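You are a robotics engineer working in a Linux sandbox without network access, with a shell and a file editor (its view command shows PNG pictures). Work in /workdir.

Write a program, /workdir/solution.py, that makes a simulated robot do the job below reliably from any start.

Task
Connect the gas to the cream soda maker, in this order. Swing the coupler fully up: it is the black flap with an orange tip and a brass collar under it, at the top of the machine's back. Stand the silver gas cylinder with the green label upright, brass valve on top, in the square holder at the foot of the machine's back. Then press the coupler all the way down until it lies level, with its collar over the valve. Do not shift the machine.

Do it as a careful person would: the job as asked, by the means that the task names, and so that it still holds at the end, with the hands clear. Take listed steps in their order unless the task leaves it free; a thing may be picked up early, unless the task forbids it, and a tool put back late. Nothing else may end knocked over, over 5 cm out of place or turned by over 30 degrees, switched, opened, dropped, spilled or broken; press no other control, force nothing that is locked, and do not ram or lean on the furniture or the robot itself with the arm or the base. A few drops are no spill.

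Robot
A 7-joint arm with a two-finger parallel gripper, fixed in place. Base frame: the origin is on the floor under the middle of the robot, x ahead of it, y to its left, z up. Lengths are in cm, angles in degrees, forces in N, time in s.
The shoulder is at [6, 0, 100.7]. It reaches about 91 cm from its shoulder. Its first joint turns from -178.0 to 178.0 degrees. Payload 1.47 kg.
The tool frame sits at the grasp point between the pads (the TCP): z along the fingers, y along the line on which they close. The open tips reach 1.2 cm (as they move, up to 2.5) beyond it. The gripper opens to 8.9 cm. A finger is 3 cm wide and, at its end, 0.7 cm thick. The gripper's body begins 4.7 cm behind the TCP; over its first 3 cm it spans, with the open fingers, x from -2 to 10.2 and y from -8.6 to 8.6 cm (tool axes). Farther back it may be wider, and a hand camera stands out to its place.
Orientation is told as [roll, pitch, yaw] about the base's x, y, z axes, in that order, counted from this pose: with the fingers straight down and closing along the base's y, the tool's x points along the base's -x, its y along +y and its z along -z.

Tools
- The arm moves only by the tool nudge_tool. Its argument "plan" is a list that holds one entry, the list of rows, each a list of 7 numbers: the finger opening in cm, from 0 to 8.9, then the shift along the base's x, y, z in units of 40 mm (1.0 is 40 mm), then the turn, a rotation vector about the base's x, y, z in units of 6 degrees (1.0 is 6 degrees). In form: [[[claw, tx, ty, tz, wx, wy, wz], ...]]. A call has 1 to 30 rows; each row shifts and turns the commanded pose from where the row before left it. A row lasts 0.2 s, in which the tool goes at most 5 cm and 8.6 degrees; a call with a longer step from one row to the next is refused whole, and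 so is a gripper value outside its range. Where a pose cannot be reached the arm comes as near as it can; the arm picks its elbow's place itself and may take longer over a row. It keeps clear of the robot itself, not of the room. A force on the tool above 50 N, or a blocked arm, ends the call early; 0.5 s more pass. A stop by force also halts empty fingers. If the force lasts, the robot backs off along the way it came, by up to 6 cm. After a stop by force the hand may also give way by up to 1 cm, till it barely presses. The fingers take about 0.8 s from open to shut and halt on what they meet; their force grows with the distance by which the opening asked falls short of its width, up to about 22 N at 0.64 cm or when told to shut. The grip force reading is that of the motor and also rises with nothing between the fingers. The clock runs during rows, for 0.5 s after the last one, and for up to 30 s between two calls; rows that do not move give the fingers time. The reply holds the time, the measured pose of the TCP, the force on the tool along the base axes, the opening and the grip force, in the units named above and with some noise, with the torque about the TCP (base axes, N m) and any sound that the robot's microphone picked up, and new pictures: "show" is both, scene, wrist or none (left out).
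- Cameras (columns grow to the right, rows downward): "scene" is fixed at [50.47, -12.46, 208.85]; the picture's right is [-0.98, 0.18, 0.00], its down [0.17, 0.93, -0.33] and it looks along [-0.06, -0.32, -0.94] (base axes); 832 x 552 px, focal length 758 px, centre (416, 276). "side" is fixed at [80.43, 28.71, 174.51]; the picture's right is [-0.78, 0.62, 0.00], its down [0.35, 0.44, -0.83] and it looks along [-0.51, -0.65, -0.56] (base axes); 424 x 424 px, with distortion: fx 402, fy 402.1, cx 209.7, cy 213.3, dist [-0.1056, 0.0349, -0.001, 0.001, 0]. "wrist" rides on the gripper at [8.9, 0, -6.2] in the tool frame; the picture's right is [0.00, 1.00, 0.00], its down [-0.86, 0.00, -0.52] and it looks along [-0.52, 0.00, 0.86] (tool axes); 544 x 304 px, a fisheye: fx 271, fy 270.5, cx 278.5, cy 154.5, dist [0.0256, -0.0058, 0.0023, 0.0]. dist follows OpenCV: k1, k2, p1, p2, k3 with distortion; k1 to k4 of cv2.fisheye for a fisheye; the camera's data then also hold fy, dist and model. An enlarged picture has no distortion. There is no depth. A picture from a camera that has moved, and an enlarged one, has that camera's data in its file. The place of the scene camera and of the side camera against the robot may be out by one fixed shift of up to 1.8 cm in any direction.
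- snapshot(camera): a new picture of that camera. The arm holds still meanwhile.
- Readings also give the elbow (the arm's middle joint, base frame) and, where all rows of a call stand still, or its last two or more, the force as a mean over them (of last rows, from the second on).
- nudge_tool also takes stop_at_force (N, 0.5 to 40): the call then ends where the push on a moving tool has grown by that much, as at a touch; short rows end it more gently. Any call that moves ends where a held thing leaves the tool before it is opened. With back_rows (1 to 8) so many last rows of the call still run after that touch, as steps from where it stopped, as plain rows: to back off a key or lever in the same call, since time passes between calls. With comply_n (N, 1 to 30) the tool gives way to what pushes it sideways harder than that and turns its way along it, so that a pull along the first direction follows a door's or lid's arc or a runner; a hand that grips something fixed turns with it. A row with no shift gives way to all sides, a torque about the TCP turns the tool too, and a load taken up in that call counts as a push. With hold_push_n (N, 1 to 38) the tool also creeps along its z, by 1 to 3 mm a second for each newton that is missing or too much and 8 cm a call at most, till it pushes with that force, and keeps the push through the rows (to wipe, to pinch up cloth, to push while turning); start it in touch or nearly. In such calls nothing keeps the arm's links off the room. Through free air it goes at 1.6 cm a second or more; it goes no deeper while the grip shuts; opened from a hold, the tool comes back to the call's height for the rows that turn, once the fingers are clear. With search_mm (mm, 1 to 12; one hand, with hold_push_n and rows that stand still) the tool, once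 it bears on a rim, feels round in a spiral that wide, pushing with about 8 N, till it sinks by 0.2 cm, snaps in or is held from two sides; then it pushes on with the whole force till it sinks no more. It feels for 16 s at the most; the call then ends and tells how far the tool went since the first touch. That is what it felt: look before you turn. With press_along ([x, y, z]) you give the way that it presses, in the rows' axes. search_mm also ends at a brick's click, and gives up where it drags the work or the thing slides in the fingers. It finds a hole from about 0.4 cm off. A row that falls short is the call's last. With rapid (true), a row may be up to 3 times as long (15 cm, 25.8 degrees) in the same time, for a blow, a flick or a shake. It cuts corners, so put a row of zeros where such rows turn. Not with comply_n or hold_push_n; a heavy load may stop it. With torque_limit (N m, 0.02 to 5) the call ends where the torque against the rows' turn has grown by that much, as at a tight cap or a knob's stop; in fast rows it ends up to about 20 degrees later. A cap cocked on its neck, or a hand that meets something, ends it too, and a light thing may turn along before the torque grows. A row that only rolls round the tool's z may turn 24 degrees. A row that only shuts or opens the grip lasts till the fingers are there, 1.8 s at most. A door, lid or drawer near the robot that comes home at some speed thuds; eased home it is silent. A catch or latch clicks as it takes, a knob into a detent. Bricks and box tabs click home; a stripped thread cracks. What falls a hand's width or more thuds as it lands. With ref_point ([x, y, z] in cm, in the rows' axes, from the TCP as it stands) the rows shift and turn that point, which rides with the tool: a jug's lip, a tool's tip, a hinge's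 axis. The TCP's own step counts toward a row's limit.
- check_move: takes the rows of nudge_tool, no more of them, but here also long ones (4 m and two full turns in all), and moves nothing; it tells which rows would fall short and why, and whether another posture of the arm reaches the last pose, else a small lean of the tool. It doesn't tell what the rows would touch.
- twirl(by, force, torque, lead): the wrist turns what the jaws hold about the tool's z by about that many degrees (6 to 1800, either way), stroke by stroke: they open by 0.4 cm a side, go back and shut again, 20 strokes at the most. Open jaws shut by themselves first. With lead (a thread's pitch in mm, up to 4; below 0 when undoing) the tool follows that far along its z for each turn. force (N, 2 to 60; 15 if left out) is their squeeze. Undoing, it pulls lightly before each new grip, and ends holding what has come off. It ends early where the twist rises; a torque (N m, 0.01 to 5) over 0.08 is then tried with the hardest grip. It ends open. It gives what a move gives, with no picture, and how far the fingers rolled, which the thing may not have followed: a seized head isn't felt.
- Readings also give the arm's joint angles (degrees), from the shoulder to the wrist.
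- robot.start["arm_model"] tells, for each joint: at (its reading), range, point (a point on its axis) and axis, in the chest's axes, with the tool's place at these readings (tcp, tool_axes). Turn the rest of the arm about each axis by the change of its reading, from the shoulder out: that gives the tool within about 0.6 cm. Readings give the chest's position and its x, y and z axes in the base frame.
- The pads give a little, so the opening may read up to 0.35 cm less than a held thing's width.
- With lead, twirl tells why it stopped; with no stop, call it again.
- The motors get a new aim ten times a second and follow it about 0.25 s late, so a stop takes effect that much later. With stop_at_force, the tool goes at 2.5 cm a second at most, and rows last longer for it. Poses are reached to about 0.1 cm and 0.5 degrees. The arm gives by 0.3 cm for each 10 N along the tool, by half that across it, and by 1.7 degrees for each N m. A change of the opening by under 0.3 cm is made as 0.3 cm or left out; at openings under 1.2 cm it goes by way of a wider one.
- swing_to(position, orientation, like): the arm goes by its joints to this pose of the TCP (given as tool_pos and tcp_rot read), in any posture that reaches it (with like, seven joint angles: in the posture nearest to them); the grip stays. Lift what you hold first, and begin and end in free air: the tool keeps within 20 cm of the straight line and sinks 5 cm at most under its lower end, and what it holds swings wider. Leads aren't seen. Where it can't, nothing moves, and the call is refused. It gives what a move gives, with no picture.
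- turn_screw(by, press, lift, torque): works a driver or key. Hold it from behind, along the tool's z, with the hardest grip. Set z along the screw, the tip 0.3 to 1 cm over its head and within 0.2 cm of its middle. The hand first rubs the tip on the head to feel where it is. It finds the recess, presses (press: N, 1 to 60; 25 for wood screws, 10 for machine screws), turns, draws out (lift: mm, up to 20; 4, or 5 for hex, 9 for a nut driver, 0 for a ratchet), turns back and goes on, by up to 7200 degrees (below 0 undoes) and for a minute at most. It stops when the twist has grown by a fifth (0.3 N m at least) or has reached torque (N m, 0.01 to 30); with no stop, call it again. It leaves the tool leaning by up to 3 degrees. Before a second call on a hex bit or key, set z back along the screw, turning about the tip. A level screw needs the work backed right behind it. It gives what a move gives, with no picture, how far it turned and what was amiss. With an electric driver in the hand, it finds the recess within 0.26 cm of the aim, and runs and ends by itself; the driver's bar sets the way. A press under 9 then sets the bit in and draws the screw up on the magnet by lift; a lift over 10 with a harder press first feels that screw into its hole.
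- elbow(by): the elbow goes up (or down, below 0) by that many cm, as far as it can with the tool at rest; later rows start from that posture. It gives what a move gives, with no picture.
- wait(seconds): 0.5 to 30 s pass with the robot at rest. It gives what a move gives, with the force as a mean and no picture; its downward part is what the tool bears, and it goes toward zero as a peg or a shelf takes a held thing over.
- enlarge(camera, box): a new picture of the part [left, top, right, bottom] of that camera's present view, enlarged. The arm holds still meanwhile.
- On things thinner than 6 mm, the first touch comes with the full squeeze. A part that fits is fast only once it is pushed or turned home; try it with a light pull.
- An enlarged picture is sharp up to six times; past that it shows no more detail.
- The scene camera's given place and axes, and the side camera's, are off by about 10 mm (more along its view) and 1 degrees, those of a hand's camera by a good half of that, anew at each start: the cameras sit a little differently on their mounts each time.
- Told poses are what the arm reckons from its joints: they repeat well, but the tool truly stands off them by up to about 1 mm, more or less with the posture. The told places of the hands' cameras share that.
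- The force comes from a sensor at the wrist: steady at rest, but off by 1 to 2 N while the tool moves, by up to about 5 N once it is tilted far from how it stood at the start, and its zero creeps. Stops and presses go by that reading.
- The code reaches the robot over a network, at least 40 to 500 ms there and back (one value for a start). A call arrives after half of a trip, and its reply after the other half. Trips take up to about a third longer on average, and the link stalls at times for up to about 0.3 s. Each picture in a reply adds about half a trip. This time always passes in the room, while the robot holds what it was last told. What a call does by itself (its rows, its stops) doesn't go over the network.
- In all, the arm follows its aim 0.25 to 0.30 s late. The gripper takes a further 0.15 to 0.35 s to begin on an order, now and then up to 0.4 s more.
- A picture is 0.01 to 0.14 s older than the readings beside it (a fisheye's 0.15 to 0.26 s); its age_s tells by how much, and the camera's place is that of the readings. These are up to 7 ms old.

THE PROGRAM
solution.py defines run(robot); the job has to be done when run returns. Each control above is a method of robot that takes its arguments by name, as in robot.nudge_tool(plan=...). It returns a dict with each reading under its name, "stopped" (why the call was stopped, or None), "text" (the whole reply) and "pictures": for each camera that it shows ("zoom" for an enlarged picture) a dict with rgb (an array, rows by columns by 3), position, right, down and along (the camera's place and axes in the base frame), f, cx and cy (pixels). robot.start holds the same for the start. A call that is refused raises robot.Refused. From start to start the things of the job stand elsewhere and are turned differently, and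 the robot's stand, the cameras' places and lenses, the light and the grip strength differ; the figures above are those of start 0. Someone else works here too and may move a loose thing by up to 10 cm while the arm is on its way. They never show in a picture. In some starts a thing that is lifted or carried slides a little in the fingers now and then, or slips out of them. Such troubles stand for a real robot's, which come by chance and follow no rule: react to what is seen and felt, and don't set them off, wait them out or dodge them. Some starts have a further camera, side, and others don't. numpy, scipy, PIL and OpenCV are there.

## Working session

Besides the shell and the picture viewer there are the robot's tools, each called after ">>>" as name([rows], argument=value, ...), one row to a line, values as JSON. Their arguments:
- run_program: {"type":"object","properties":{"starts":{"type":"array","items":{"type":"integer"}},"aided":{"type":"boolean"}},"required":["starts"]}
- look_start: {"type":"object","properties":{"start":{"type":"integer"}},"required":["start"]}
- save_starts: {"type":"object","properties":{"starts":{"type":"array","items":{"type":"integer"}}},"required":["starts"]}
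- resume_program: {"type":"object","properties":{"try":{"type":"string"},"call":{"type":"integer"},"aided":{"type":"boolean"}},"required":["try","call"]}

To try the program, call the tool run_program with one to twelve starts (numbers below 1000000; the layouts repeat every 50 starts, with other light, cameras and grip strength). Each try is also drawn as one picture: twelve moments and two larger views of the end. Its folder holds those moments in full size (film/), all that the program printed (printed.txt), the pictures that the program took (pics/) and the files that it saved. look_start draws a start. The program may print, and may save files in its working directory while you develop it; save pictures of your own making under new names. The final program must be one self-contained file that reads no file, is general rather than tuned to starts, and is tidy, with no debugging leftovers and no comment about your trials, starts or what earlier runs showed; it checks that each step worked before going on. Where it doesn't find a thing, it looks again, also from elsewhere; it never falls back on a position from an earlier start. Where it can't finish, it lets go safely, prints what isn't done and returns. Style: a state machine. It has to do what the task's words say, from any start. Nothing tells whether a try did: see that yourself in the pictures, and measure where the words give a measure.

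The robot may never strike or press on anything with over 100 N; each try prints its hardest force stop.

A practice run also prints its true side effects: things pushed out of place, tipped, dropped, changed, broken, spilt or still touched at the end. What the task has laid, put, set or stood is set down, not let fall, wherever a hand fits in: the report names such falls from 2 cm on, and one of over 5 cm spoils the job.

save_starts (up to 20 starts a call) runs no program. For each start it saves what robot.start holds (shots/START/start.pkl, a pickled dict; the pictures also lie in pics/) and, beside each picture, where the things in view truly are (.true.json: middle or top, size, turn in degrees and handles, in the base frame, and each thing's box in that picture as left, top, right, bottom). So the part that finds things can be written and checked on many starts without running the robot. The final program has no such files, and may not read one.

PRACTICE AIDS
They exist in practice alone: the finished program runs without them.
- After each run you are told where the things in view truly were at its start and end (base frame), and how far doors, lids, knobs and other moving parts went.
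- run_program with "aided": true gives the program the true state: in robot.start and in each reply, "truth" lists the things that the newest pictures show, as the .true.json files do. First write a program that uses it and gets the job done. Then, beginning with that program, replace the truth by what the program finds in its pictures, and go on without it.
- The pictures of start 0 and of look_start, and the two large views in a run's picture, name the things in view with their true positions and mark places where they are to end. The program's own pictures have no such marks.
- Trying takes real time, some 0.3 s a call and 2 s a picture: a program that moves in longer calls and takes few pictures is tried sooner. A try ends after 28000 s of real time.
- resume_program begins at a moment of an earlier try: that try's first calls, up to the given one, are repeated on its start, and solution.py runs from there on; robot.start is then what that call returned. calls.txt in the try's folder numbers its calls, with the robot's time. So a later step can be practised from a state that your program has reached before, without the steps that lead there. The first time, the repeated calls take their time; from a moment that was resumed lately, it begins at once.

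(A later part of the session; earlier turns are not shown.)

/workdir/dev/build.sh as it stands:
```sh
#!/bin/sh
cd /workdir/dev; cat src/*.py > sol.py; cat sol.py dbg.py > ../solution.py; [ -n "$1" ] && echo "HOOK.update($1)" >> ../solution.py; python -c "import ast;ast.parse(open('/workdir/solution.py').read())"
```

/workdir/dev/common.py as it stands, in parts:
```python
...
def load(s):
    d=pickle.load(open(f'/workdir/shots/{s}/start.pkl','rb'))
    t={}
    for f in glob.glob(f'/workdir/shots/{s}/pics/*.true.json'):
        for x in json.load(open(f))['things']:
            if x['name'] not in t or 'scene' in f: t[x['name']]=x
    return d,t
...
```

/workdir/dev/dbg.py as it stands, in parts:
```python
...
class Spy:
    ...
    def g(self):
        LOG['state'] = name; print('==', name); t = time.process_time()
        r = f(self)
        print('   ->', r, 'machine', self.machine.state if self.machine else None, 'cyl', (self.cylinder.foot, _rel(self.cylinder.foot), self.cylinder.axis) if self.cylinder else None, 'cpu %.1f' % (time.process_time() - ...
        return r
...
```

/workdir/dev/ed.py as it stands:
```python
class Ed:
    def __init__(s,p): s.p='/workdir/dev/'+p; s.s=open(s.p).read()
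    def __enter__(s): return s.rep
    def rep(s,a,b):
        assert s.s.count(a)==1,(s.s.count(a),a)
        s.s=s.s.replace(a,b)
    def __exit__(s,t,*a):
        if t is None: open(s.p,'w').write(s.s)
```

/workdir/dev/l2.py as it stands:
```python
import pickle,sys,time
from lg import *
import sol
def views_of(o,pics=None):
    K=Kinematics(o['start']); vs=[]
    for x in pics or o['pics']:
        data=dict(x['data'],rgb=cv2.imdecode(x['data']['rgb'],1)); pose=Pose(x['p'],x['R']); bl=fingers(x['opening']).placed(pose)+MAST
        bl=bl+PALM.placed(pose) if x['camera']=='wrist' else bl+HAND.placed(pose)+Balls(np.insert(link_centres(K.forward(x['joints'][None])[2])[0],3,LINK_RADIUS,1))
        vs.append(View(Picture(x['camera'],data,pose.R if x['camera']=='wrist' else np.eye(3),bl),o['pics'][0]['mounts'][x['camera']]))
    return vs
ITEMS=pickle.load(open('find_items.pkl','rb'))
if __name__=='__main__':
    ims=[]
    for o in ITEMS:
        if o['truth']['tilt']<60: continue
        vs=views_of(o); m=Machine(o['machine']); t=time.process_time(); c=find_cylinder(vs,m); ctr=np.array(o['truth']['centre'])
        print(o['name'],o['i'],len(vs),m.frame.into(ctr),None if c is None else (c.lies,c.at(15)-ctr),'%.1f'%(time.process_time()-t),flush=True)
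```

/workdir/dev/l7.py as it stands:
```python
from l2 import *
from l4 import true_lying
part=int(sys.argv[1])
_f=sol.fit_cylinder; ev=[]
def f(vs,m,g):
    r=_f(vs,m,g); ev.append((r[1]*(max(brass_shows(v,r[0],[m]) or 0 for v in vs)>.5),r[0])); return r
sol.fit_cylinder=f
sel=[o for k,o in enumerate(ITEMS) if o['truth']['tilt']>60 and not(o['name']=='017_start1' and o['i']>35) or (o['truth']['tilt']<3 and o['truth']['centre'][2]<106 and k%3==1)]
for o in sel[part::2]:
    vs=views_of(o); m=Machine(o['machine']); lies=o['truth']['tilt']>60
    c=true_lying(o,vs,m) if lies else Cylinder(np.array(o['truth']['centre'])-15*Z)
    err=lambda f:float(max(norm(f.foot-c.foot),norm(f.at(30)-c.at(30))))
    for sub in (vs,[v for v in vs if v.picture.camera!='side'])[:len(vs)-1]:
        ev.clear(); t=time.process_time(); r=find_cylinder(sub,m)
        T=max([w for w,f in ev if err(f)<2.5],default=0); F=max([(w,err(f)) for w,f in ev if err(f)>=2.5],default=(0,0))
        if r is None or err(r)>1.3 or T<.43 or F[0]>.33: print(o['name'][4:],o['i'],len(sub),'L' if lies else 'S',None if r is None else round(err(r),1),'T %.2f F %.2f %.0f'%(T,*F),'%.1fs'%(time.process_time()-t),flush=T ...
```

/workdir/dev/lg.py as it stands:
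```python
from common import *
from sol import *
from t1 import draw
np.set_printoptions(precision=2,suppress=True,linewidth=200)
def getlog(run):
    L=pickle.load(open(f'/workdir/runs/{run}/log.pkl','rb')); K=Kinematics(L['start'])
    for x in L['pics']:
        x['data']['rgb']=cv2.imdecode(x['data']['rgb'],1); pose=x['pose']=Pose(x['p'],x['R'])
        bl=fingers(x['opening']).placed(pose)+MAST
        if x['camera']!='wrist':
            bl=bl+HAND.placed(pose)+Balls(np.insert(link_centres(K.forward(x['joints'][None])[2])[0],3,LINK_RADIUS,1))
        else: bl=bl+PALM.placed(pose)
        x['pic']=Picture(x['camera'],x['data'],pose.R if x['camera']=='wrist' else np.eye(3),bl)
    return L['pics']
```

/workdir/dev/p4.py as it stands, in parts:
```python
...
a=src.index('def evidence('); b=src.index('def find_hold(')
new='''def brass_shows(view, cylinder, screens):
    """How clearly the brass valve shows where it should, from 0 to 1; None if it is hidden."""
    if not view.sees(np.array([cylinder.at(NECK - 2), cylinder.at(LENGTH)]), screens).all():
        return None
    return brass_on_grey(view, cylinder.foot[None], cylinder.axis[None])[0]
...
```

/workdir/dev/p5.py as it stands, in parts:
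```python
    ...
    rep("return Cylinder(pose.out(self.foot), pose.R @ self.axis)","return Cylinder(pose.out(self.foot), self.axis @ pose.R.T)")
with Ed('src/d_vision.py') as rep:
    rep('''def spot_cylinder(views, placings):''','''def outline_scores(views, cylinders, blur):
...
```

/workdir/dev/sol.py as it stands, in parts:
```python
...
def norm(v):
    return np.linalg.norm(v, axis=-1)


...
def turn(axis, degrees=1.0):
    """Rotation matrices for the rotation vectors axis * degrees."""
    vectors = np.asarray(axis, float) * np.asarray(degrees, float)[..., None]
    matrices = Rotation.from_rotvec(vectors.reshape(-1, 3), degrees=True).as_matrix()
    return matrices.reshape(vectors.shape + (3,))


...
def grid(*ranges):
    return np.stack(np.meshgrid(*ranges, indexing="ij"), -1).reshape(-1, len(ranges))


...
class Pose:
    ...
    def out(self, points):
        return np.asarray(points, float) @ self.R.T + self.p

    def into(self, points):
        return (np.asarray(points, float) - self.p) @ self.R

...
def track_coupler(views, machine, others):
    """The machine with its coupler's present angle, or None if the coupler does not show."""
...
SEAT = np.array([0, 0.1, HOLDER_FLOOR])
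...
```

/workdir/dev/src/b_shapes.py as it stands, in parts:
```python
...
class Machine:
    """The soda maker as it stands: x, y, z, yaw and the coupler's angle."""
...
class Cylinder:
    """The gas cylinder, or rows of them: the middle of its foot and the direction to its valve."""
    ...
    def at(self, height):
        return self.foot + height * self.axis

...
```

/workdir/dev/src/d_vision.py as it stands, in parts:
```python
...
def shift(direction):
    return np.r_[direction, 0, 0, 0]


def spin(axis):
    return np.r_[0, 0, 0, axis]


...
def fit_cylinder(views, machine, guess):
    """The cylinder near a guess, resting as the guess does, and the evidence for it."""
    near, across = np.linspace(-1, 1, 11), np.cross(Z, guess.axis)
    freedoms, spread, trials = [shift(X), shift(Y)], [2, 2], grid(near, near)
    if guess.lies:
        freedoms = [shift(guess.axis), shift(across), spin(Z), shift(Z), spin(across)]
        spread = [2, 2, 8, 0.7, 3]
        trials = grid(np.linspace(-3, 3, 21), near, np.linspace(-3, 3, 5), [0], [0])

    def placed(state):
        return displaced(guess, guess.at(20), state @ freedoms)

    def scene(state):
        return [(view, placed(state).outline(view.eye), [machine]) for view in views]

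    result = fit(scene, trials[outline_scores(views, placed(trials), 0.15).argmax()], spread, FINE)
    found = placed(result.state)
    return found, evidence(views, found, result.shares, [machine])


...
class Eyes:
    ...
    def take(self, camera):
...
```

View /workdir/dev/a.png

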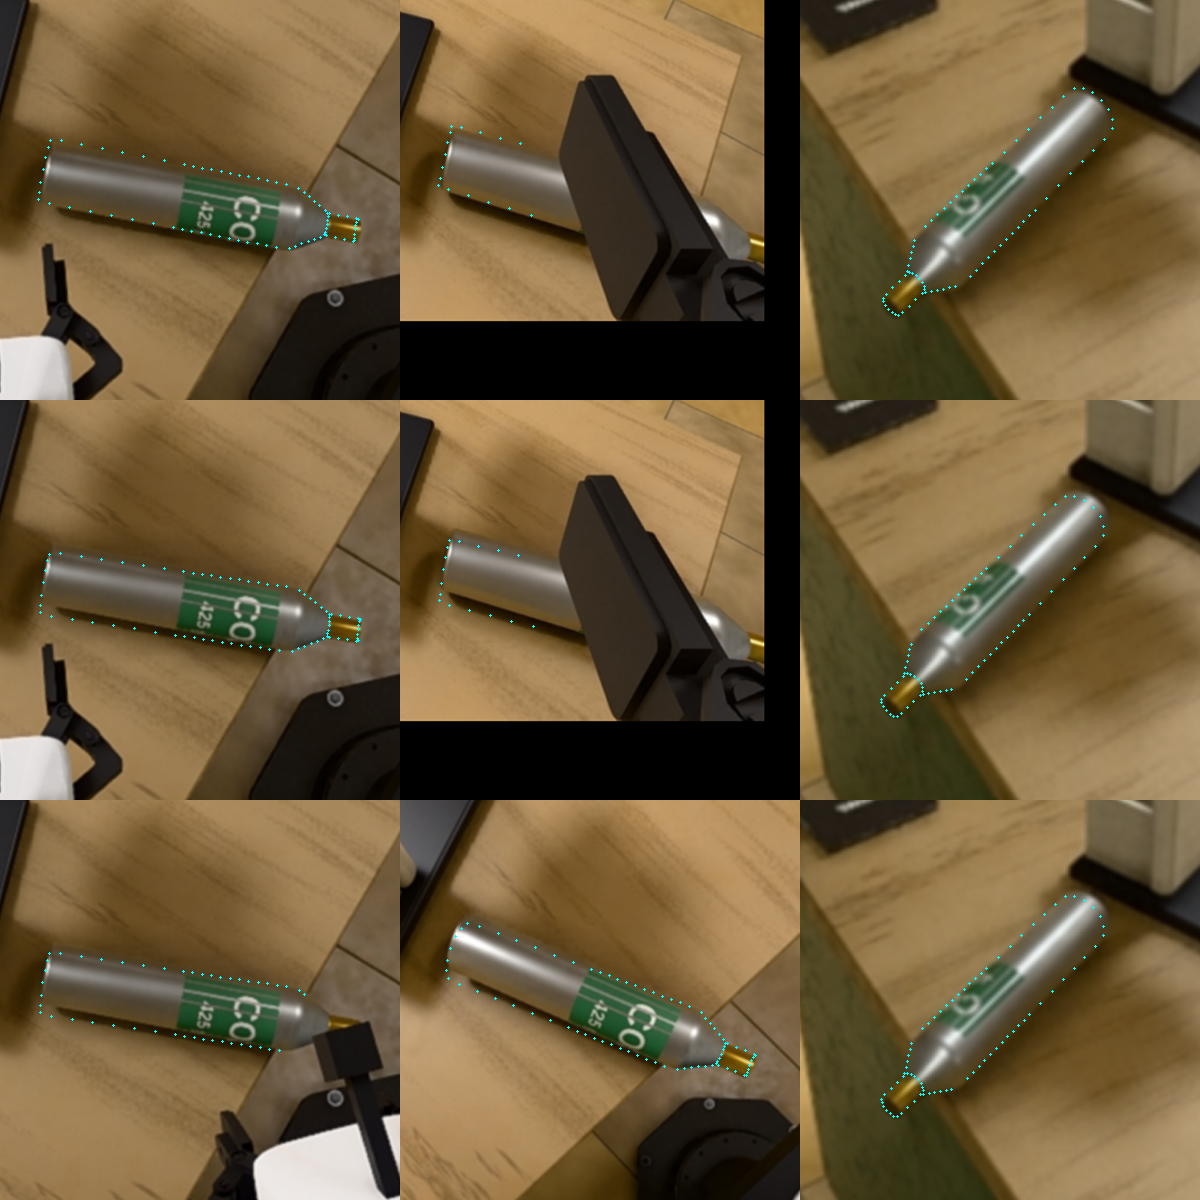

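```bash
cd /workdir/dev; cat > p6.py <<'EOF'
from ed import Ed
with Ed('src/d_vision.py') as rep:
    rep('''    near, across = np.linspace(-1, 1, 11), np.cross(Z, guess.axis)
    freedoms, spread, trials = [shift(X), shift(Y)], [2, 2], grid(near, near)
    if guess.lies:
        freedoms = [shift(guess.axis), shift(across), spin(Z), shift(Z), spin(across)]
        spread = [2, 2, 8, 0.7, 3]
        trials = grid(np.linspace(-3, 3, 21), near, np.linspace(-3, 3, 5), [0], [0])
''','''    near = np.linspace(-1, 1, 11)
    freedoms, spread, trials = [shift(X), shift(Y)], [2, 2], grid(near, near)
    if guess.lies:
        freedoms, spread = [shift(guess.axis), shift(np.cross(Z, guess.axis)), spin(Z)], [2, 2, 8]
        trials = grid(np.linspace(-3, 3, 21), near, np.linspace(-3, 3, 5))
''')
EOF
python p6.py; sh build.sh; (OMP_NUM_THREADS=1 python l7.py 0 & OMP_NUM_THREADS=1 python l7.py 1; wait) | grep -v '15 2 S None'
cat > l10.py <<'EOF'
from l2 import *
import glob,collections
# in_holder evidence, with and without the cylinder there; take() evidence from the hand camera
A=collections.defaultdict(list)
for k,o in enumerate(ITEMS):
    m=Machine(o['machine']); rel=m.frame.into(o['truth']['centre']); inside=norm(rel[:2])<2 and abs(rel[2]-17)<.6
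    if (not inside and k%4) or o['name']<'023': continue
    vs=views_of(o)
    for sub in (vs,[v for v in vs if v.picture.camera!='side'])[:len(vs)-1]:
        f,w=fit_cylinder(sub,m,Cylinder(m.frame.out(SEAT)))
        A[bool(inside),len(sub),bool(m.angle<30)].append((round(float(w),2),round(float(norm((f.foot-o['truth']['centre'])[:2])),1) if inside else 0))
for k in sorted(A): v=sorted(A[k]); print(k,len(v),v[:5] if k[0] else v[-5:],'max err',sorted(e for _,e in v)[-4:])
EOF
cat > l11.py <<'EOF'
from l2 import *
import glob,collections
A=collections.defaultdict(list); rng=np.random.default_rng(0)
for d in sorted(glob.glob('/workdir/runs/02[1456]*')):
    L=pickle.load(open(d+'/log.pkl','rb')); P=L['pics']; n=0
    for i,x in enumerate(P):
        n=n+1 if i and P[i-1]['state']==x['state'] else 0
        c=[t for t in x['truth'] or [] if t['name']=='spare gas cylinder']
        if x['state'] not in('pick_up','regrip','stand_up','drag_out') or x['camera']!='wrist' or not c or x['cyl'] is None: continue
        vs=views_of(dict(start=L['start'],pics=[x])); m=Machine(x['machine']); g=Cylinder(*x['cyl'])
        f,w=fit_cylinder(vs,m,g); e=float(norm((f.at(15)-c[0]['centre'])[:2]))
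        f2,w2=fit_cylinder(vs,m,Cylinder(g.foot+turn(Z,rng.uniform(0,360))@X*rng.uniform(3,9),g.axis)); e2=float(norm((f2.at(15)-c[0]['centre'])[:2]))
        A[x['state'],n].append((round(float(w),2),round(e,1),round(float(w2),2) if e2>1.5 else 0))
for k in sorted(A): v=sorted(A[k]); print(k,len(v),[a[:2] for a in v[:5]],'max err',sorted(a[1] for a in v)[-3:],'false',sorted(a[2] for a in v)[-4:])
EOF
(OMP_NUM_THREADS=1 python l10.py & OMP_NUM_THREADS=1 python l11.py; wait)
```

```text
start1 35 2 L 1.3 T 0.40 F 0.24 30 2.8s
start11 23 3 L None T 0.00 F 0.19 35 3.7s
start11 23 2 L None T 0.00 F 0.21 35 2.7s
start11 26 3 L 0.4 T 0.43 F 0.00 96 3.6s
start11 26 2 L None T 0.00 F 0.09 53 2.9s
start11 29 2 L None T 0.00 F 0.00 65 2.8s
start11 33 2 L 0.4 T 0.57 F 0.37 3 2.6s
start12 23 3 L 5.1 T 0.00 F 0.40 5 3.7s
start12 23 2 L None T 0.00 F 0.00 55 2.9s
start12 26 2 L None T 0.00 F 0.11 53 2.8s
start14 15 2 S 0.1 T 0.42 F 0.08 49 2.6s
start14 30 2 L 1.2 T 0.40 F 0.33 33 2.9s
start14 36 3 L 1.2 T 0.40 F 0.30 35 3.9s
start14 36 2 L None T 0.00 F 0.35 35 2.9s
start14 42 3 L None T 0.00 F 0.25 33 3.9s
start14 39 2 L 1.1 T 0.40 F 0.31 33 3.0s
start14 42 2 L None T 0.00 F 0.34 33 2.9s
start17 34 2 L None T 0.00 F 0.11 51 2.8s
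start22 15 3 S 0.2 T 0.43 F 0.11 47 3.7s
start100 22 2 L 0.4 T 0.40 F 0.00 48 3.1s
start104 24 2 L 0.4 T 0.42 F 0.37 33 2.8s
start108 11 2 S None T 0.00 F 0.09 44 2.5s
start104 22 2 L None T 0.00 F 0.08 105 2.7s
('pick_up', 0) 43 [(0.55, 0.2), (0.57, 0.1), (0.57, 0.1), (0.57, 0.2), (0.58, 0.1)] max err [0.4, 0.4, 0.4] false [0.11, 0.11, 0.11, 0.32]
('pick_up', 1) 43 [(0.59, 0.1), (0.61, 0.3), (0.62, 0.2), (0.63, 0.0), (0.63, 0.1)] max err [0.3, 0.3, 0.4] false [0.11, 0.12, 0.15, 0.19]
('pick_up', 2) 43 [(0.61, 0.0), (0.61, 0.2), (0.63, 0.1), (0.63, 0.1), (0.63, 0.1)] max err [0.3, 0.3, 0.4] false [0.18, 0.2, 0.2, 0.26]
('pick_up', 3) 43 [(0.58, 0.2), (0.59, 0.2), (0.6, 0.1), (0.6, 0.1), (0.6, 0.1)] max err [0.3, 0.3, 0.5] false [0.39, 0.39, 0.39, 0.43]
('regrip', 0) 11 [(0.65, 0.1), (0.66, 0.0), (0.66, 0.0), (0.66, 0.1), (0.66, 0.2)] max err [0.2, 0.2, 0.2] false [0.08, 0.09, 0.15, 0.18]
('regrip', 1) 11 [(0.55, 0.1), (0.59, 0.1), (0.59, 0.2), (0.6, 0.0), (0.62, 0.2)] max err [0.2, 0.2, 0.2] false [0.37, 0.4, 0.41, 0.5]
('stand_up', 0) 9 [(0.4, 2.2), (0.43, 1.1), (0.54, 0.6), (0.55, 0.2), (0.6, 0.2)] max err [0.6, 1.1, 2.2] false [0.32, 0.34, 0.39, 0.46]
('stand_up', 1) 8 [(0.43, 0.6), (0.47, 0.5), (0.49, 0.8), (0.57, 0.2), (0.57, 1.4)] max err [0.9, 1.0, 1.4] false [0.28, 0.36, 0.41, 0.44]
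(False, 2, False) 9 [(0.06, 0), (0.06, 0), (0.07, 0), (0.08, 0), (0.09, 0)] max err [0, 0, 0, 0]
(False, 2, True) 15 [(0.28, 0), (0.33, 0), (0.33, 0), (0.34, 0), (0.35, 0)] max err [0, 0, 0, 0]
(False, 3, False) 3 [(0.06, 0), (0.07, 0), (0.08, 0)] max err [0, 0, 0]
(False, 3, True) 15 [(0.23, 0), (0.25, 0), (0.25, 0), (0.26, 0), (0.29, 0)] max err [0, 0, 0, 0]
(True, 2, False) 86 [(0.1, 0.3), (0.1, 1.1), (0.11, 0.3), (0.12, 0.3), (0.12, 0.7)] max err [1.5, 1.5, 1.6, 1.6]
(True, 2, True) 9 [(0.55, 0.1), (0.56, 0.1), (0.59, 0.1), (0.59, 0.1), (0.6, 0.1)] max err [0.1, 0.1, 0.2, 0.2]
(True, 3, False) 66 [(0.1, 0.2), (0.11, 0.2), (0.14, 0.0), (0.14, 0.1), (0.14, 1.1)] max err [0.8, 0.8, 1.1, 1.2]
(True, 3, True) 1 [(0.6, 0.1)] max err [0.1]
```

```bash
cd /workdir/dev; cat > l10.py <<'EOF'
from l2 import *
import glob,collections
A=collections.defaultdict(list)
for k,o in enumerate(ITEMS):
    m=Machine(o['machine']); rel=m.frame.into(o['truth']['centre']); inside=norm(rel[:2])<2 and abs(rel[2]-17)<.6
    if (not inside and k%4!=1) or o['name']<'018' or k%2!=int(sys.argv[1]): continue
    vs=views_of(o); m=track_coupler(vs,m,[])
    for sub in (vs,[v for v in vs if v.picture.camera!='side'])[:len(vs)-1]:
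        f,w=fit_cylinder(sub,m,Cylinder(m.frame.out(SEAT)))
        A[bool(inside),len(sub),bool(m.angle<30)].append((round(float(w),2),round(float(norm((f.foot-o['truth']['centre'])[:2])),1) if inside else 0,o['name'][2:]))
for k in sorted(A): v=sorted(A[k]); print(k,len(v),v[:4] if k[0] else v[-3:],'max err',sorted(a[1] for a in v)[-4:])
EOF
(OMP_NUM_THREADS=1 python l10.py 0 & OMP_NUM_THREADS=1 python l10.py 1; wait)
```

```text
(True, 2, False) 45 [(0.18, 1.6, '4_start13'), (0.44, 0.2, '5_start58'), (0.46, 0.1, '2_start24'), (0.46, 0.2, '2_start25')] max err [0.3, 0.3, 0.3, 1.6]
(True, 2, True) 24 [(0.27, 0.1, '8_start5'), (0.27, 1.4, '2_start21'), (0.36, 0.6, '1_start11'), (0.36, 0.7, '5_start77')] max err [1.1, 1.4, 1.5, 1.7]
(True, 3, False) 38 [(0.41, 0.1, '5_start58'), (0.42, 0.1, '3_start62'), (0.46, 0.1, '2_start24'), (0.47, 0.2, '2_start25')] max err [0.3, 0.3, 0.3, 0.3]
(True, 3, True) 17 [(0.37, 0.4, '8_start19'), (0.39, 0.6, '1_start11'), (0.46, 0.3, '8_start20'), (0.46, 0.4, '3_start65')] max err [0.4, 0.4, 0.6, 1.5]
(False, 2, False) 29 [(0.11, 0, '5_start50'), (0.13, 0, '5_start57'), (0.16, 0, '5_start54')] max err [0, 0, 0, 0]
(False, 2, True) 21 [(0.29, 0, '1_start9'), (0.29, 0, '8_start16'), (0.3, 0, '6_start100')] max err [0, 0, 0, 0]
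(False, 3, False) 27 [(0.1, 0, '5_start54'), (0.13, 0, '2_start14'), (0.14, 0, '1_start15')] max err [0, 0, 0, 0]
(False, 3, True) 16 [(0.3, 0, '1_start9'), (0.3, 0, '8_start4'), (0.3, 0, '8_start6')] max err [0, 0, 0, 0]
(True, 2, False) 34 [(0.4, 0.1, '4_start13'), (0.42, 0.1, '5_start78'), (0.44, 0.2, '2_start25'), (0.46, 0.2, '2_start25')] max err [0.2, 0.2, 0.2, 0.3]
(True, 2, True) 35 [(0.35, 0.7, '5_start50'), (0.36, 1.0, '5_start76'), (0.38, 0.7, '4_start19'), (0.39, 0.9, '4_start20')] max err [1.6, 1.7, 1.8, 1.8]
(True, 3, False) 24 [(0.46, 0.0, '5_start78'), (0.47, 0.3, '2_start25'), (0.49, 0.1, '8_start7'), (0.49, 0.3, '2_start25')] max err [0.2, 0.2, 0.3, 0.3]
(True, 3, True) 31 [(0.35, 1.2, '5_start50'), (0.36, 0.9, '3_start61'), (0.4, 0.5, '4_start19'), (0.42, 0.3, '4_start20')] max err [0.5, 0.6, 0.9, 1.2]
```

```bash
cd /workdir/dev && ls && wc -l src/*.py && cat build.sh && cat src/e_job.py
```

```text
a.png
b.png
build.sh
c.png
c1.py
c1a.txt
c1b.txt
common.py
dbg.py
dig.py
e1.py
e2.py
e3.py
e4.py
e5.py
ed.py
f1.txt
f2.txt
f3.py
f4.py
fake.py
find_items.pkl
fitmodel.py
j1.py
k1.py
k2.py
k3.py
k4.py
k5.py
l0.py
l1.py
l10.py
l11.py
l2.py
l3.py
l4.py
l5.py
l6.py
l7.py
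l7_0.pkl
l7_1.pkl
l8.py
l9.pkl
l9.py
lg.py
m5.pkl
ov.py
p1.py
p2.py
p3.py
p4.py
p5.py
p6.py
push.py
s1.py
s2.py
s3.py
s4.py
slide_items.pkl
sol.py
src
src_old
sw.npy
sw.py
sw2.py
sw3.py
sw4.py
sw5.py
sw6.npy
sw6.py
sw7.pkl
sw7.py
sw8.py
t1.py
t2.py
t3.py
t4.py
t5.py
t5_0.pkl
t5_1.pkl
t6.py
t7.py
v1.py
v2.py
xlib.py
  126 src/a_geometry.py
  251 src/b_shapes.py
  352 src/c_arm.py
  430 src/d_vision.py
  562 src/e_job.py
 1721 total
#!/bin/sh
cd /workdir/dev; cat src/*.py > sol.py; cat sol.py dbg.py > ../solution.py; [ -n "$1" ] && echo "HOOK.update($1)" >> ../solution.py; python -c "import ast;ast.parse(open('/workdir/solution.py').read())"
# ------------------------------------------------------------------------------------------------
# Poses and routes, in the machine frame
# ------------------------------------------------------------------------------------------------

# Places of the cylinder's foot: its seat, and the way in over the holder's rim from the side.
SEAT = np.array([0, 0.1, HOLDER_FLOOR])
OVER_SEAT = SEAT + (HOLDER_RIM + 3 - HOLDER_FLOOR) * Z
BESIDE_HOLDER = np.array([-14.5, 1.2, 0])
WAY_IN = (BESIDE_HOLDER + OVER_SEAT[2] * Z, OVER_SEAT + 1.1 * Y, OVER_SEAT)
NEAR_RIM, CARRY_HEIGHT = -9.5, 3.5
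WAY_UP = np.linspace(BESIDE_HOLDER + CARRY_HEIGHT * Z, WAY_IN[0], 5)

# Headings of the fingers: anywhere, in the holder (clear of the column), and at the coupler.
ANY_HEADINGS = range(-130, 71, 10)
SEAT_HEADINGS = (-72, -81, -90, -100)
PUSH_HEADINGS = (-15, -3, 9)

# Stops on the way to a grip, as distances behind it and above it.
SIDE_APPROACH = ((12, 20), (10, 11), (8, 4), (4, 1.5), (0, 0))
SEAT_APPROACH = ((7, 10), (6, 0), (0, 0))
TOP_APPROACH = ((9, 0), (5.5, 0), (0, 0))

# Open places to stand the cylinder on if it has fallen over.
STANDING_PLACES = np.array([(-17, -5, 0), (-23, -12, 0)])

# Places for the hand camera, with the rolls to choose from, and what it looks at from there.
SURVEY_TARGET = (0, -5, 21)
SURVEY_STOPS = ((((-33, 8, 44), (-32, -4, 44)), (165, -165)),
                (((-22, 16, 48), (-27, 0, 48), (-25, -14, 48)), (85, -85)),
                (((-25, -12, 52), (-16, 19, 52)), (0,)))
VANTAGES = (((-32, 8, 54), (-26, 6, 0)), ((-30, -12, 55), (-20, -22, 0)),
            ((-18, 20, 55), (-10, 20, 0)), ((-16, -8, 62), (8, -12, 0)))


def viewpoint(place, target, roll=0.0):
    """The tool pose that puts the hand camera at a place, looking at a target."""
    line = unit(np.subtract(target, place))
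    axes = aim(heading_of(line), tilt_of(line) - 90, roll) @ turn(Y, 31)
    return Pose(place - axes @ HAND_CAMERA, axes)


def pusher(angle, radius, heading):
    """The tool pose with the shut fingertips at a polar place about the coupler's hinge."""
    return Pose(HINGE + turn(X, angle) @ [0.6, radius, 0], aim(heading, 8)).backed(2.5)


def lifting_arc(coupler_angle):
    """Polar places that bring the fingertips under the coupler's tip and nearly to its stop."""
    angles = (*np.arange(min(coupler_angle - 16, 88), 99, 6), 99)
    return [(angle, np.interp(angle, (0, 45), (10.8, 11.2))) for angle in angles]


def hold_at(height, dip, roll=0.0):
    """The cylinder in the tool frame when it is gripped at a height, the fingers dipped."""
    return Cylinder([0.4, 0, -height]).placed(Pose(np.zeros(3), aim(0, dip, roll)).inverse())


SIDE_HOLD = hold_at(17, 15)
BALANCED_HOLDS = [hold_at(13.5, dip, roll) for dip, roll in ((5, 0), (5, 180), (20, 180))]
DRAGGING_HOLDS = [hold_at(height, dip, roll) for height in (4, 9, 13.5, 18, 21)
                  for dip, roll in ((0, 0), (-20, 0), (0, 180), (20, 180))]


def gripping(hold, cylinder, direction):
    """The tool pose that has the cylinder in a hold, with the fingers coming along a direction."""
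    axes = basis(cylinder.axis, direction) @ basis(hold.axis, Z).T
    return Pose(cylinder.foot - axes @ hold.foot, axes)


def holding(hold, foot, heading):
    """The tool pose that holds the cylinder upright with its foot at a place."""
    return gripping(hold, Cylinder(foot), turn(Z, heading) @ X)


def approach(grip, stops):
    return [grip.backed(back).shifted(up * Z) for back, up in stops]


def room_beside_machine(feet):
    return PLATE.distance(feet * [1, 1, 0] + Z) - RADIUS


def carry_route(start):
    """Places for the foot on a low way round the machine to beside the holder."""
    start, lane = start * [1, 1, 0], BESIDE_HOLDER[0]
    front, back = PLATE.low[1] - 7, PLATE.high[1] + 7
    for corners in ([], [(lane, front)], [(lane, back)], [(start[0], front), (lane, front)],
                    [(start[0], back), (lane, back)], [(lane, start[1])]):
        places = [start, *((x, y, 0) for x, y in corners), BESIDE_HOLDER]
        low = [Pose(place + CARRY_HEIGHT * Z) for place in places]
        room = room_beside_machine(np.array([pose.p for pose in subdivide(low, 1.0, 1.0)]))
        if room.min() > min(room[0] - 0.3, 3.0):
            return [pose.p for pose in subdivide(low, 3.0, 1.0)]
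    raise Setback("there is no way round the machine from where the cylinder stands")


# ------------------------------------------------------------------------------------------------
# The job, as a state machine
# ------------------------------------------------------------------------------------------------

class State(Enum):
    """Each state is handled by the method of Job that bears its name."""

    LOCATE = auto()
    SURVEY = auto()
    ASSESS = auto()
    LOOK_AROUND = auto()
    LIFT_COUPLER = auto()
    STAND_UP = auto()
    DRAG_OUT = auto()
    PICK_UP = auto()
    CARRY = auto()
    CROSS_RIM = auto()
    REGRIP = auto()
    SET_IN = auto()
    PRESS_COUPLER = auto()
    RECOVER = auto()
    FINISH = auto()


class Job:
    """Does the job; ASSESS looks at what each step has achieved and picks the next one."""

    MOST_VISITS = {State.ASSESS: 30, State.RECOVER: 12, State.LOOK_AROUND: 10, State.LOCATE: 10,
                   State.PICK_UP: 8, State.CARRY: 8, State.CROSS_RIM: 8, State.SET_IN: 8}
    UP_FROM, LEVEL_BELOW = COUPLER_OPEN - 2.5, 1.5
    CENTRED_WITHIN, RELEASED = 0.7, 7.7

    def __init__(self, robot):
        self.robot, self.arm = robot, Arm(robot)
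        self.eyes = Eyes(robot, self.arm)
        self.visits = Counter()
        self.machine = self.first_seen = None
        self.cylinder = None      # where it rests, while that is known
        self.hold = None          # the cylinder in the tool frame, while it is held
        self.route = []           # the arm's options at each stage of the carry
        self.aim_off = np.zeros(3)
        self.was_up = self.seated = self.connected = False
        self.presses = 0

    def run(self):
        state = State.LOCATE
        while state is not State.FINISH:
            self.visits[state] += 1
            if self.visits[state] > self.MOST_VISITS.get(state, 5):
                break
            try:
                state = getattr(self, state.name.lower())()
            except (Setback, self.robot.Refused) as setback:
                print(f"Setback in {state.name}: {setback}")
                state = State.RECOVER
        self.finish()

    # The states

    def locate(self):
        """Finds the machine, and if it can the cylinder, from afar."""
        self.machine = self.cylinder = None
        for camera in (*self.eyes.fixed, "wrist"):
            view, = self.eyes.look(camera)
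            self.machine = find_machine(view)
            if self.machine:
                self.cylinder = find_cylinder([view], self.machine)
                return State.SURVEY
        return State.LOOK_AROUND

    def survey(self):
        """Pictures the machine with the hand camera at several rolls, to fix it and the cameras."""
        pictures = []
        self.rise()
        for places, rolls in SURVEY_STOPS:
            self.go_to_any([self.machine.frame @ viewpoint(place, SURVEY_TARGET, roll)
                            for place in places for roll in rolls])
            pictures += map(self.eyes.take, ["wrist"] if pictures else self.eyes.boxes)
        self.go_beside(lifting_arc(COUPLER_SHUT))
        pictures += map(self.eyes.take, self.eyes.boxes)
        self.machine = self.first_seen = self.eyes.calibrate(pictures, self.machine, self.loose())
        return State.ASSESS

    def assess(self):
        """Sees how the machine, the coupler and the cylinder stand, and picks the next step."""
        views = self.eyes.look()
        machine = track_body(views, self.machine, self.loose())
        machine = machine and track_coupler(views, machine, self.loose())
        if machine is None:
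            return State.LOOK_AROUND
        self.machine = machine
        is_up = machine.angle > self.UP_FROM
        self.was_up |= is_up
        self.cylinder = self.in_holder(views) if self.was_up else None
        if self.cylinder and is_up and self.visits[State.REGRIP] < 2:
            self.seated &= norm(machine.frame.into(self.cylinder.foot)[:2]) < self.CENTRED_WITHIN
        if self.cylinder and self.seated:
            self.connected = self.presses > 0 and machine.angle < self.LEVEL_BELOW
            if self.connected:
                return State.FINISH
            if self.presses < 2:
                return State.PRESS_COUPLER
            self.seated = False
        if self.cylinder:
            return State.REGRIP if is_up else State.LIFT_COUPLER
        self.cylinder = find_cylinder(views, machine)
        if self.cylinder is None and self.was_up:
            return State.LOOK_AROUND
        self.seated = False
        if not is_up:
            return State.LIFT_COUPLER
        return State.STAND_UP if self.cylinder.lies else State.PICK_UP

    def look_around(self):
        """Takes the hand camera to the next vantage, which also uncovers what the arm hid."""
        count = self.visits[State.LOOK_AROUND] - 1
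        if self.machine:
            frame, (place, target) = self.machine.frame, VANTAGES[count % len(VANTAGES)]
        else:
            bearing = (0, 45, -45, 90, -90)[count % 5]
            frame = Pose(self.arm.kinematics.shoulder * [1, 1, 0], turn(Z, bearing))
            place, target = (35, 0, TABLE_HEIGHT + 65), (62, 0, TABLE_HEIGHT + 20)
        self.rise()
        self.go_to_any([frame @ viewpoint(place, target, roll) for roll in (0, 45, -45, 90, -90)])
        return State.ASSESS if self.first_seen else State.LOCATE

    def lift_coupler(self):
        """Swings the coupler up with the fingertips under its tip, and eases it onto its stop."""
        arm = self.arm
        arm.set_fingers(0)
        arc = self.go_beside(lifting_arc(self.machine.angle))
        self.check_machine()
        at_stop, off = (self.machine.frame @ pusher(angle, 11.2, self.heading())
                        for angle in (104, 96))
        arm.move(arc[:1], 5, stop_at_force=6)
        arm.move(arc[1:], 4)
        arm.line([at_stop], 1, stop_at_force=3)
        arm.move([off], 4)
        self.withdraw()
        return State.ASSESS

    def stand_up(self):
        """Takes a lying cylinder by its middle from above and stands it beside the machine."""
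        arm, frame = self.arm, self.machine.frame
        if not self.take_lying(BALANCED_HOLDS, 8 * Z):
            return State.DRAG_OUT
        self.lift(8)
        planner = self.near_planner(2 * RADIUS)
        ways_down = ([frame @ holding(self.hold, place + up * Z, heading) for up in (8, 0)]
                     for place in STANDING_PLACES for heading in ANY_HEADINGS)
        arm.travel(self.planner(), either(onward(planner.along(way)) for way in ways_down))
        self.put_down()
        return State.ASSESS

    def drag_out(self):
        """Drags a lying cylinder into the open by any part of it that the hand can get at."""
        arm, frame = self.arm, self.machine.frame
        way = STANDING_PLACES[0] - frame.into(self.cylinder.at(LENGTH / 2)) * [1, 1, 0]
        drag = frame.R @ (11 * (-X if way[0] < -4 else unit(way)))
        if not self.take_lying(DRAGGING_HOLDS, drag):
            raise Setback("the hand cannot get at the fallen cylinder")
        arm.move([arm.commanded.shifted(0.6 * Z)], 3)
        arm.line([arm.commanded.shifted(drag)], 2.5, stop_at_force=9)
        arm.line([arm.commanded.shifted(-3 * Z)], 1.5, stop_at_force=3)
        self.let_go()
        return State.ASSESS

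    def pick_up(self):
        """Grips the standing cylinder from a side that lets the arm go on to the holder."""
        arm, frame = self.arm, self.machine.frame
        foot = frame.into(self.cylinder.foot)
        arm.set_fingers(WIDE_OPEN)
        self.route = self.plan_carry(foot)
        lifted, planner = onward(sum(self.route, [])), self.near_planner(WIDE_OPEN)
        outward, goals = heading_of(foot - frame.into(arm.kinematics.shoulder)), []
        for heading in ANY_HEADINGS:
            stops = approach(frame @ holding(SIDE_HOLD, foot, heading), SIDE_APPROACH)
            goals.append(onward([*planner.along(stops), lifted], abs(wrap(heading - outward))))
        arm.travel(self.planner(), either(goals))
        self.take(SIDE_HOLD, SIDE_APPROACH)
        self.lift(CARRY_HEIGHT)
        return State.CARRY

    def carry(self):
        """Brings the cylinder low round the machine, and up beside the holder."""
        low, rising = self.route
        self.arm.follow(self.planner(), [*low, onward(rising)])
        self.check_hold()
        self.check_machine()
        self.arm.follow(self.planner(), rising[1:])
        return State.CROSS_RIM

    def cross_rim(self):
        """Takes the cylinder in over the holder's rim, and starts afresh if anything is felt."""
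        for _ in range(3):
            self.check_hold()
            across = max(self.foot()[0], NEAR_RIM)
            self.arm.move([self.carrying([across, *WAY_IN[0][1:]])], 6)
            if self.arm.line([self.carrying(foot) for foot in WAY_IN[1:]], 2.5, stop_at_force=5):
                return State.SET_IN
        raise Setback("the cylinder does not pass over the holder's rim")

    def regrip(self):
        """Lifts a cylinder that is in the holder but was not set down well there."""
        arm, frame = self.arm, self.machine.frame
        arm.set_fingers(self.RELEASED)
        planner, foot = self.near_planner(), frame.into(self.cylinder.foot)
        ways_in = (approach(frame @ holding(SIDE_HOLD, foot, heading), SEAT_APPROACH)
                   for heading in SEAT_HEADINGS[1:])
        arm.travel(self.planner(), either(onward(planner.along(way)) for way in ways_in))
        self.take(SIDE_HOLD, SEAT_APPROACH)
        self.lift(1.5)
        return State.SET_IN

    def set_in(self):
        """Lowers the cylinder until the holder's floor bears it, and lets go."""
        arm, frame = self.arm, self.machine.frame
        over_seat = self.carrying(SEAT * [1, 1, 0] + self.aim_off + self.foot()[2] * Z)
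        if norm(over_seat.p - arm.commanded.p) > 0.1:
            arm.move([over_seat], 3)
        hanging = arm.torque
        self.lower(HOLDER_FLOOR)
        lowered_to = self.foot()[2]
        self.check_hold()
        if self.foot()[2] > HOLDER_RIM - 4:
            toward_rim = np.cross(Z, arm.torque - hanging) @ frame.R
            self.aim_off -= 0.6 * unit(toward_rim)
            arm.move([arm.commanded.shifted(2 * Z)], 4)
            return State.SET_IN
        self.seated, self.presses = lowered_to - self.foot()[2] < 1.8, 0
        self.let_go()
        return State.ASSESS

    def press_coupler(self):
        """Swings the coupler down with the fingertips behind its tip, then presses it home."""
        arm = self.arm
        arm.set_fingers(0)
        angles = np.linspace(max(self.machine.angle + 25, 28), 22, 20)
        arc = self.go_beside([(angle, 10.2) for angle in angles])
        self.check_machine()
        arm.move(arc[:1], 5, stop_at_force=6)
        arm.move(arc[1:], 4)
        arm.line([arc[-1].shifted(-5.5 * Z)], 1.2, stop_at_force=(22, 40)[self.presses])
        self.presses += 1
        arm.move([arc[-1]], 5)
        self.withdraw()
        return State.ASSESS

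    def recover(self):
        """Frees the hand after a setback, so that the job can be taken up again."""
        self.arm.unlucky.append(self.arm.set_out_from)
        self.clear_hand()
        return State.ASSESS if self.first_seen else State.LOCATE

    def finish(self):
        """Lets go safely if the job is not complete, and tells what is left."""
        if self.connected:
            shifted = norm(self.machine.frame.p - self.first_seen.frame.p)
            print(f"Done: the gas is connected; the machine is {shifted:.1f} cm from where it was.")
            return
        try:
            self.clear_hand()
        except (Setback, self.robot.Refused) as setback:
            print(f"The hand could not be cleared: {setback}")
        steps = {"swinging the coupler up": self.was_up,
                 "standing the cylinder in the holder": self.seated,
                 "pressing the coupler home": False}
        print("Not done: " + "; ".join(step for step, done in steps.items() if not done) + ".")

    # Looking

    def loose(self):
        """The cylinder as an obstacle, if its place is known."""
        if self.hold:
            return [self.hold.placed(self.arm.pose).balls()]
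        return [self.cylinder.balls()] if self.cylinder else []

    def heading(self):
        """The heading of the fingers in the machine frame."""
        return heading_of(self.arm.commanded.R[:, 2] @ self.machine.frame.R)

    def foot(self):
        """The held cylinder's foot in the machine frame."""
        return self.machine.frame.into(self.arm.commanded.out(self.hold.foot))

    def in_holder(self, views):
        """The cylinder, if it stands upright in the holder."""
        seat = self.machine.frame.out(SEAT)
        found = confirm_cylinder(views, self.machine, Cylinder(seat), 1.0)
        return found if found and np.abs(self.machine.frame.into(found.foot)).max() < 2.1 else None

    def check_machine(self):
        """Makes sure that the machine has not been moved since the next move was planned."""
        if track_body(self.eyes.look(), self.machine, self.loose()) is not self.machine:
            raise Setback("the machine does not show where it was")

    def check_grip(self):
        if abs(self.arm.opening - 2 * RADIUS) > 0.5:
            raise Setback("the cylinder is not in the fingers")

    def update_hold(self):
        """Takes account of any slide of the cylinder in the fingers that the hand camera shows."""
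        self.hold = find_hold(*self.eyes.look("wrist"), self.arm.pose, SIDE_HOLD) or self.hold

    def check_hold(self):
        self.update_hold()
        self.check_grip()
        slide = self.hold.foot - SIDE_HOLD.foot
        if dot(slide, SIDE_HOLD.axis) < -4.5 or norm(np.cross(slide, SIDE_HOLD.axis)) > 0.8:
            raise Setback("the cylinder has slid out of its place in the fingers")

    # Planning

    def planner(self):
        """Plans free ways; they stay high while something stands at an unknown place."""
        hand = HAND + fingers(self.arm.opening)
        if self.hold:
            return Planner(self.arm.kinematics, [self.machine], hand + self.hold.balls())
        obstacles = [self.machine, *self.loose()] if self.machine else []
        return Planner(self.arm.kinematics, obstacles, hand, 22 if self.cylinder else 38)

    def near_planner(self, opening=None):
        """Plans ways to and with the cylinder; without an opening the fingers may touch things."""
        hand = HAND + fingers(opening) if opening else HAND
        return Planner(self.arm.kinematics, [self.machine], hand)

    def plan_carry(self, start):
        """The arm's options at each stage from where the cylinder stands into its seat."""
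        frame, planner = self.machine.frame, self.near_planner(2 * RADIUS)
        low, rising = ([planner.among([frame @ holding(SIDE_HOLD, foot, h) for h in ANY_HEADINGS])
                        for foot in feet] for feet in (carry_route(start), WAY_UP))
        ways_in = ([frame @ holding(SIDE_HOLD, foot, heading) for foot in (*WAY_IN, SEAT)]
                   for heading in SEAT_HEADINGS)
        last = either(onward(self.near_planner().along(way)) for way in ways_in)
        turns_on_the_spot = 4
        return (low[:1] * turns_on_the_spot + low,
                rising + rising[-1:] * turns_on_the_spot + [last])

    def carrying(self, foot):
        """The pose that holds the cylinder upright at a place, at the present heading."""
        return self.machine.frame @ holding(self.hold, foot, self.heading())

    # Moving

    def go_to_any(self, poses):
        planner = self.planner()
        self.arm.travel(planner, planner.among(poses))

    def go_beside(self, places):
        """Goes to the side of the first polar place, and gives the poses through all of them."""
        frame, planner = self.machine.frame, self.near_planner()

        def arc(heading):
            return [frame @ pusher(angle, radius, heading) for angle, radius in places]

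        if self.cylinder is None:
            self.rise()
        ways = ([poses[0].backed(12), *poses] for poses in map(arc, PUSH_HEADINGS))
        self.arm.travel(self.planner(), either(onward(planner.along(way)) for way in ways))
        return arc(self.heading())

    def go_while_clear(self, corners):
        """Goes straight through the corners while the hand's body is clear and in easy reach."""
        arm = self.arm
        planner = Planner(arm.kinematics, [self.machine] if self.machine else [], HAND)
        needed = min(planner.hand_gap(arm.commanded), 2.0) - 0.3

        def clear(pose):
            elbow_bends = arm.kinematics.postures(pose)[:, 3]
            return planner.hand_gap(pose) > needed and np.any(elbow_bends > 30)

        steps = subdivide([arm.commanded, *corners], 1.5, 3.0)[1:]
        arm.line(list(itertools.takewhile(clear, steps)), 8)

    def rise(self):
        """Lifts the hand above the height of the cylinder."""
        pose = self.arm.commanded
        if pose.p[2] < TABLE_HEIGHT + 39:
            self.go_while_clear([pose.shifted((TABLE_HEIGHT + 40 - pose.p[2]) * Z)])

    def withdraw(self, stops=((6, 0), (12, 3))):
        self.go_while_clear(approach(self.arm.commanded, stops))

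    def take(self, hold, stops):
        """Closes in on the cylinder, looking anew at each stop, and grips it."""
        arm = self.arm
        for count, stop in enumerate(stops[1:]):
            needed = 0.4 if count == 0 or self.cylinder.lies else 0.55
            views = self.eyes.look("wrist")
            self.cylinder = confirm_cylinder(views, self.machine, self.cylinder, 1.0, needed)
            if self.cylinder is None:
                raise Setback("the cylinder is no longer where it was")
            arm.move(approach(gripping(hold, self.cylinder, arm.commanded.R[:, 2]), [stop]), 5)
        self.cylinder, self.hold = None, hold
        arm.set_fingers(0)
        self.check_grip()

    def take_lying(self, holds, next_shift):
        """Grips the lying cylinder in one of the holds; False if the arm can take none of them."""
        arm, cylinder, planner = self.arm, self.cylinder, self.near_planner(WIDE_OPEN)
        ways, goals = [], []
        for hold, roll in itertools.product(holds, (0, -12, 12)):
            grip = gripping(hold, cylinder, turn(cylinder.axis, roll) @ -Z)
            stops = approach(grip, TOP_APPROACH)
            ways.append((hold, stops[0]))
            goals.append(onward(planner.along([*stops, grip.shifted(next_shift)]), 3 * abs(roll)))
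        if len(either(goals).cost) == 0:
            return False
        arm.set_fingers(WIDE_OPEN)
        arm.travel(self.planner(), either(goals))
        self.take(next(hold for hold, above in ways if arm.is_at(above)), TOP_APPROACH)
        return True

    def lift(self, height):
        arm = self.arm
        unloaded = arm.force[2]
        arm.move([arm.commanded.shifted(height * Z)], 5)
        self.check_grip()
        if unloaded - arm.force[2] < 4:
            raise Setback("the cylinder did not come up with the hand")

    def lower(self, floor):
        """Lowers the held cylinder until something bears it; it goes on after a passing touch."""
        arm = self.arm
        goal = arm.commanded.shifted((floor - 2 - self.foot()[2]) * Z)
        for _ in range(6):
            before = self.foot()[2]
            if arm.line([goal], 2.5, stop_at_force=4):
                raise Setback("nothing bears the cylinder")
            if arm.opening < 1:
                raise Setback("the cylinder slipped out of the fingers")
            if self.foot()[2] < floor + 0.6 or self.foot()[2] > before - 0.6:
                return
        raise Setback("the cylinder does not go down freely")

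    def let_go(self):
        self.cylinder, self.hold = self.hold.placed(self.arm.pose), None
        self.arm.set_fingers(self.RELEASED)
        self.withdraw(SEAT_APPROACH[1::-1])

    def put_down(self):
        """Sets the held cylinder down, in the holder or else clear of the machine, and lets go."""
        foot = self.foot()
        sunk = foot[2] < HOLDER_RIM - 1 or self.arm.opening < 2 * RADIUS - 0.5
        if room_beside_machine(foot) < 0 and not (sunk and norm(foot[:2]) < 2.5):
            self.arm.move([self.carrying([*foot[:2], max(foot[2], OVER_SEAT[2])])], 4)
            self.arm.move([self.carrying(WAY_IN[0])], 2.5, stop_at_force=6)
        self.lower(0.0)
        self.let_go()

    def clear_hand(self):
        """Puts down whatever is still in the fingers, and draws the hand back."""
        self.arm.settle()
        if self.hold and 1 < self.arm.opening < 2 * RADIUS + 0.5:
            if np.allclose(self.hold.axis, SIDE_HOLD.axis):
                self.update_hold()
            self.put_down()
            return
        if self.hold:
            self.hold = None
            self.arm.set_fingers(self.RELEASED)
        self.withdraw()


def run(robot):
    Job(robot).run()
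```

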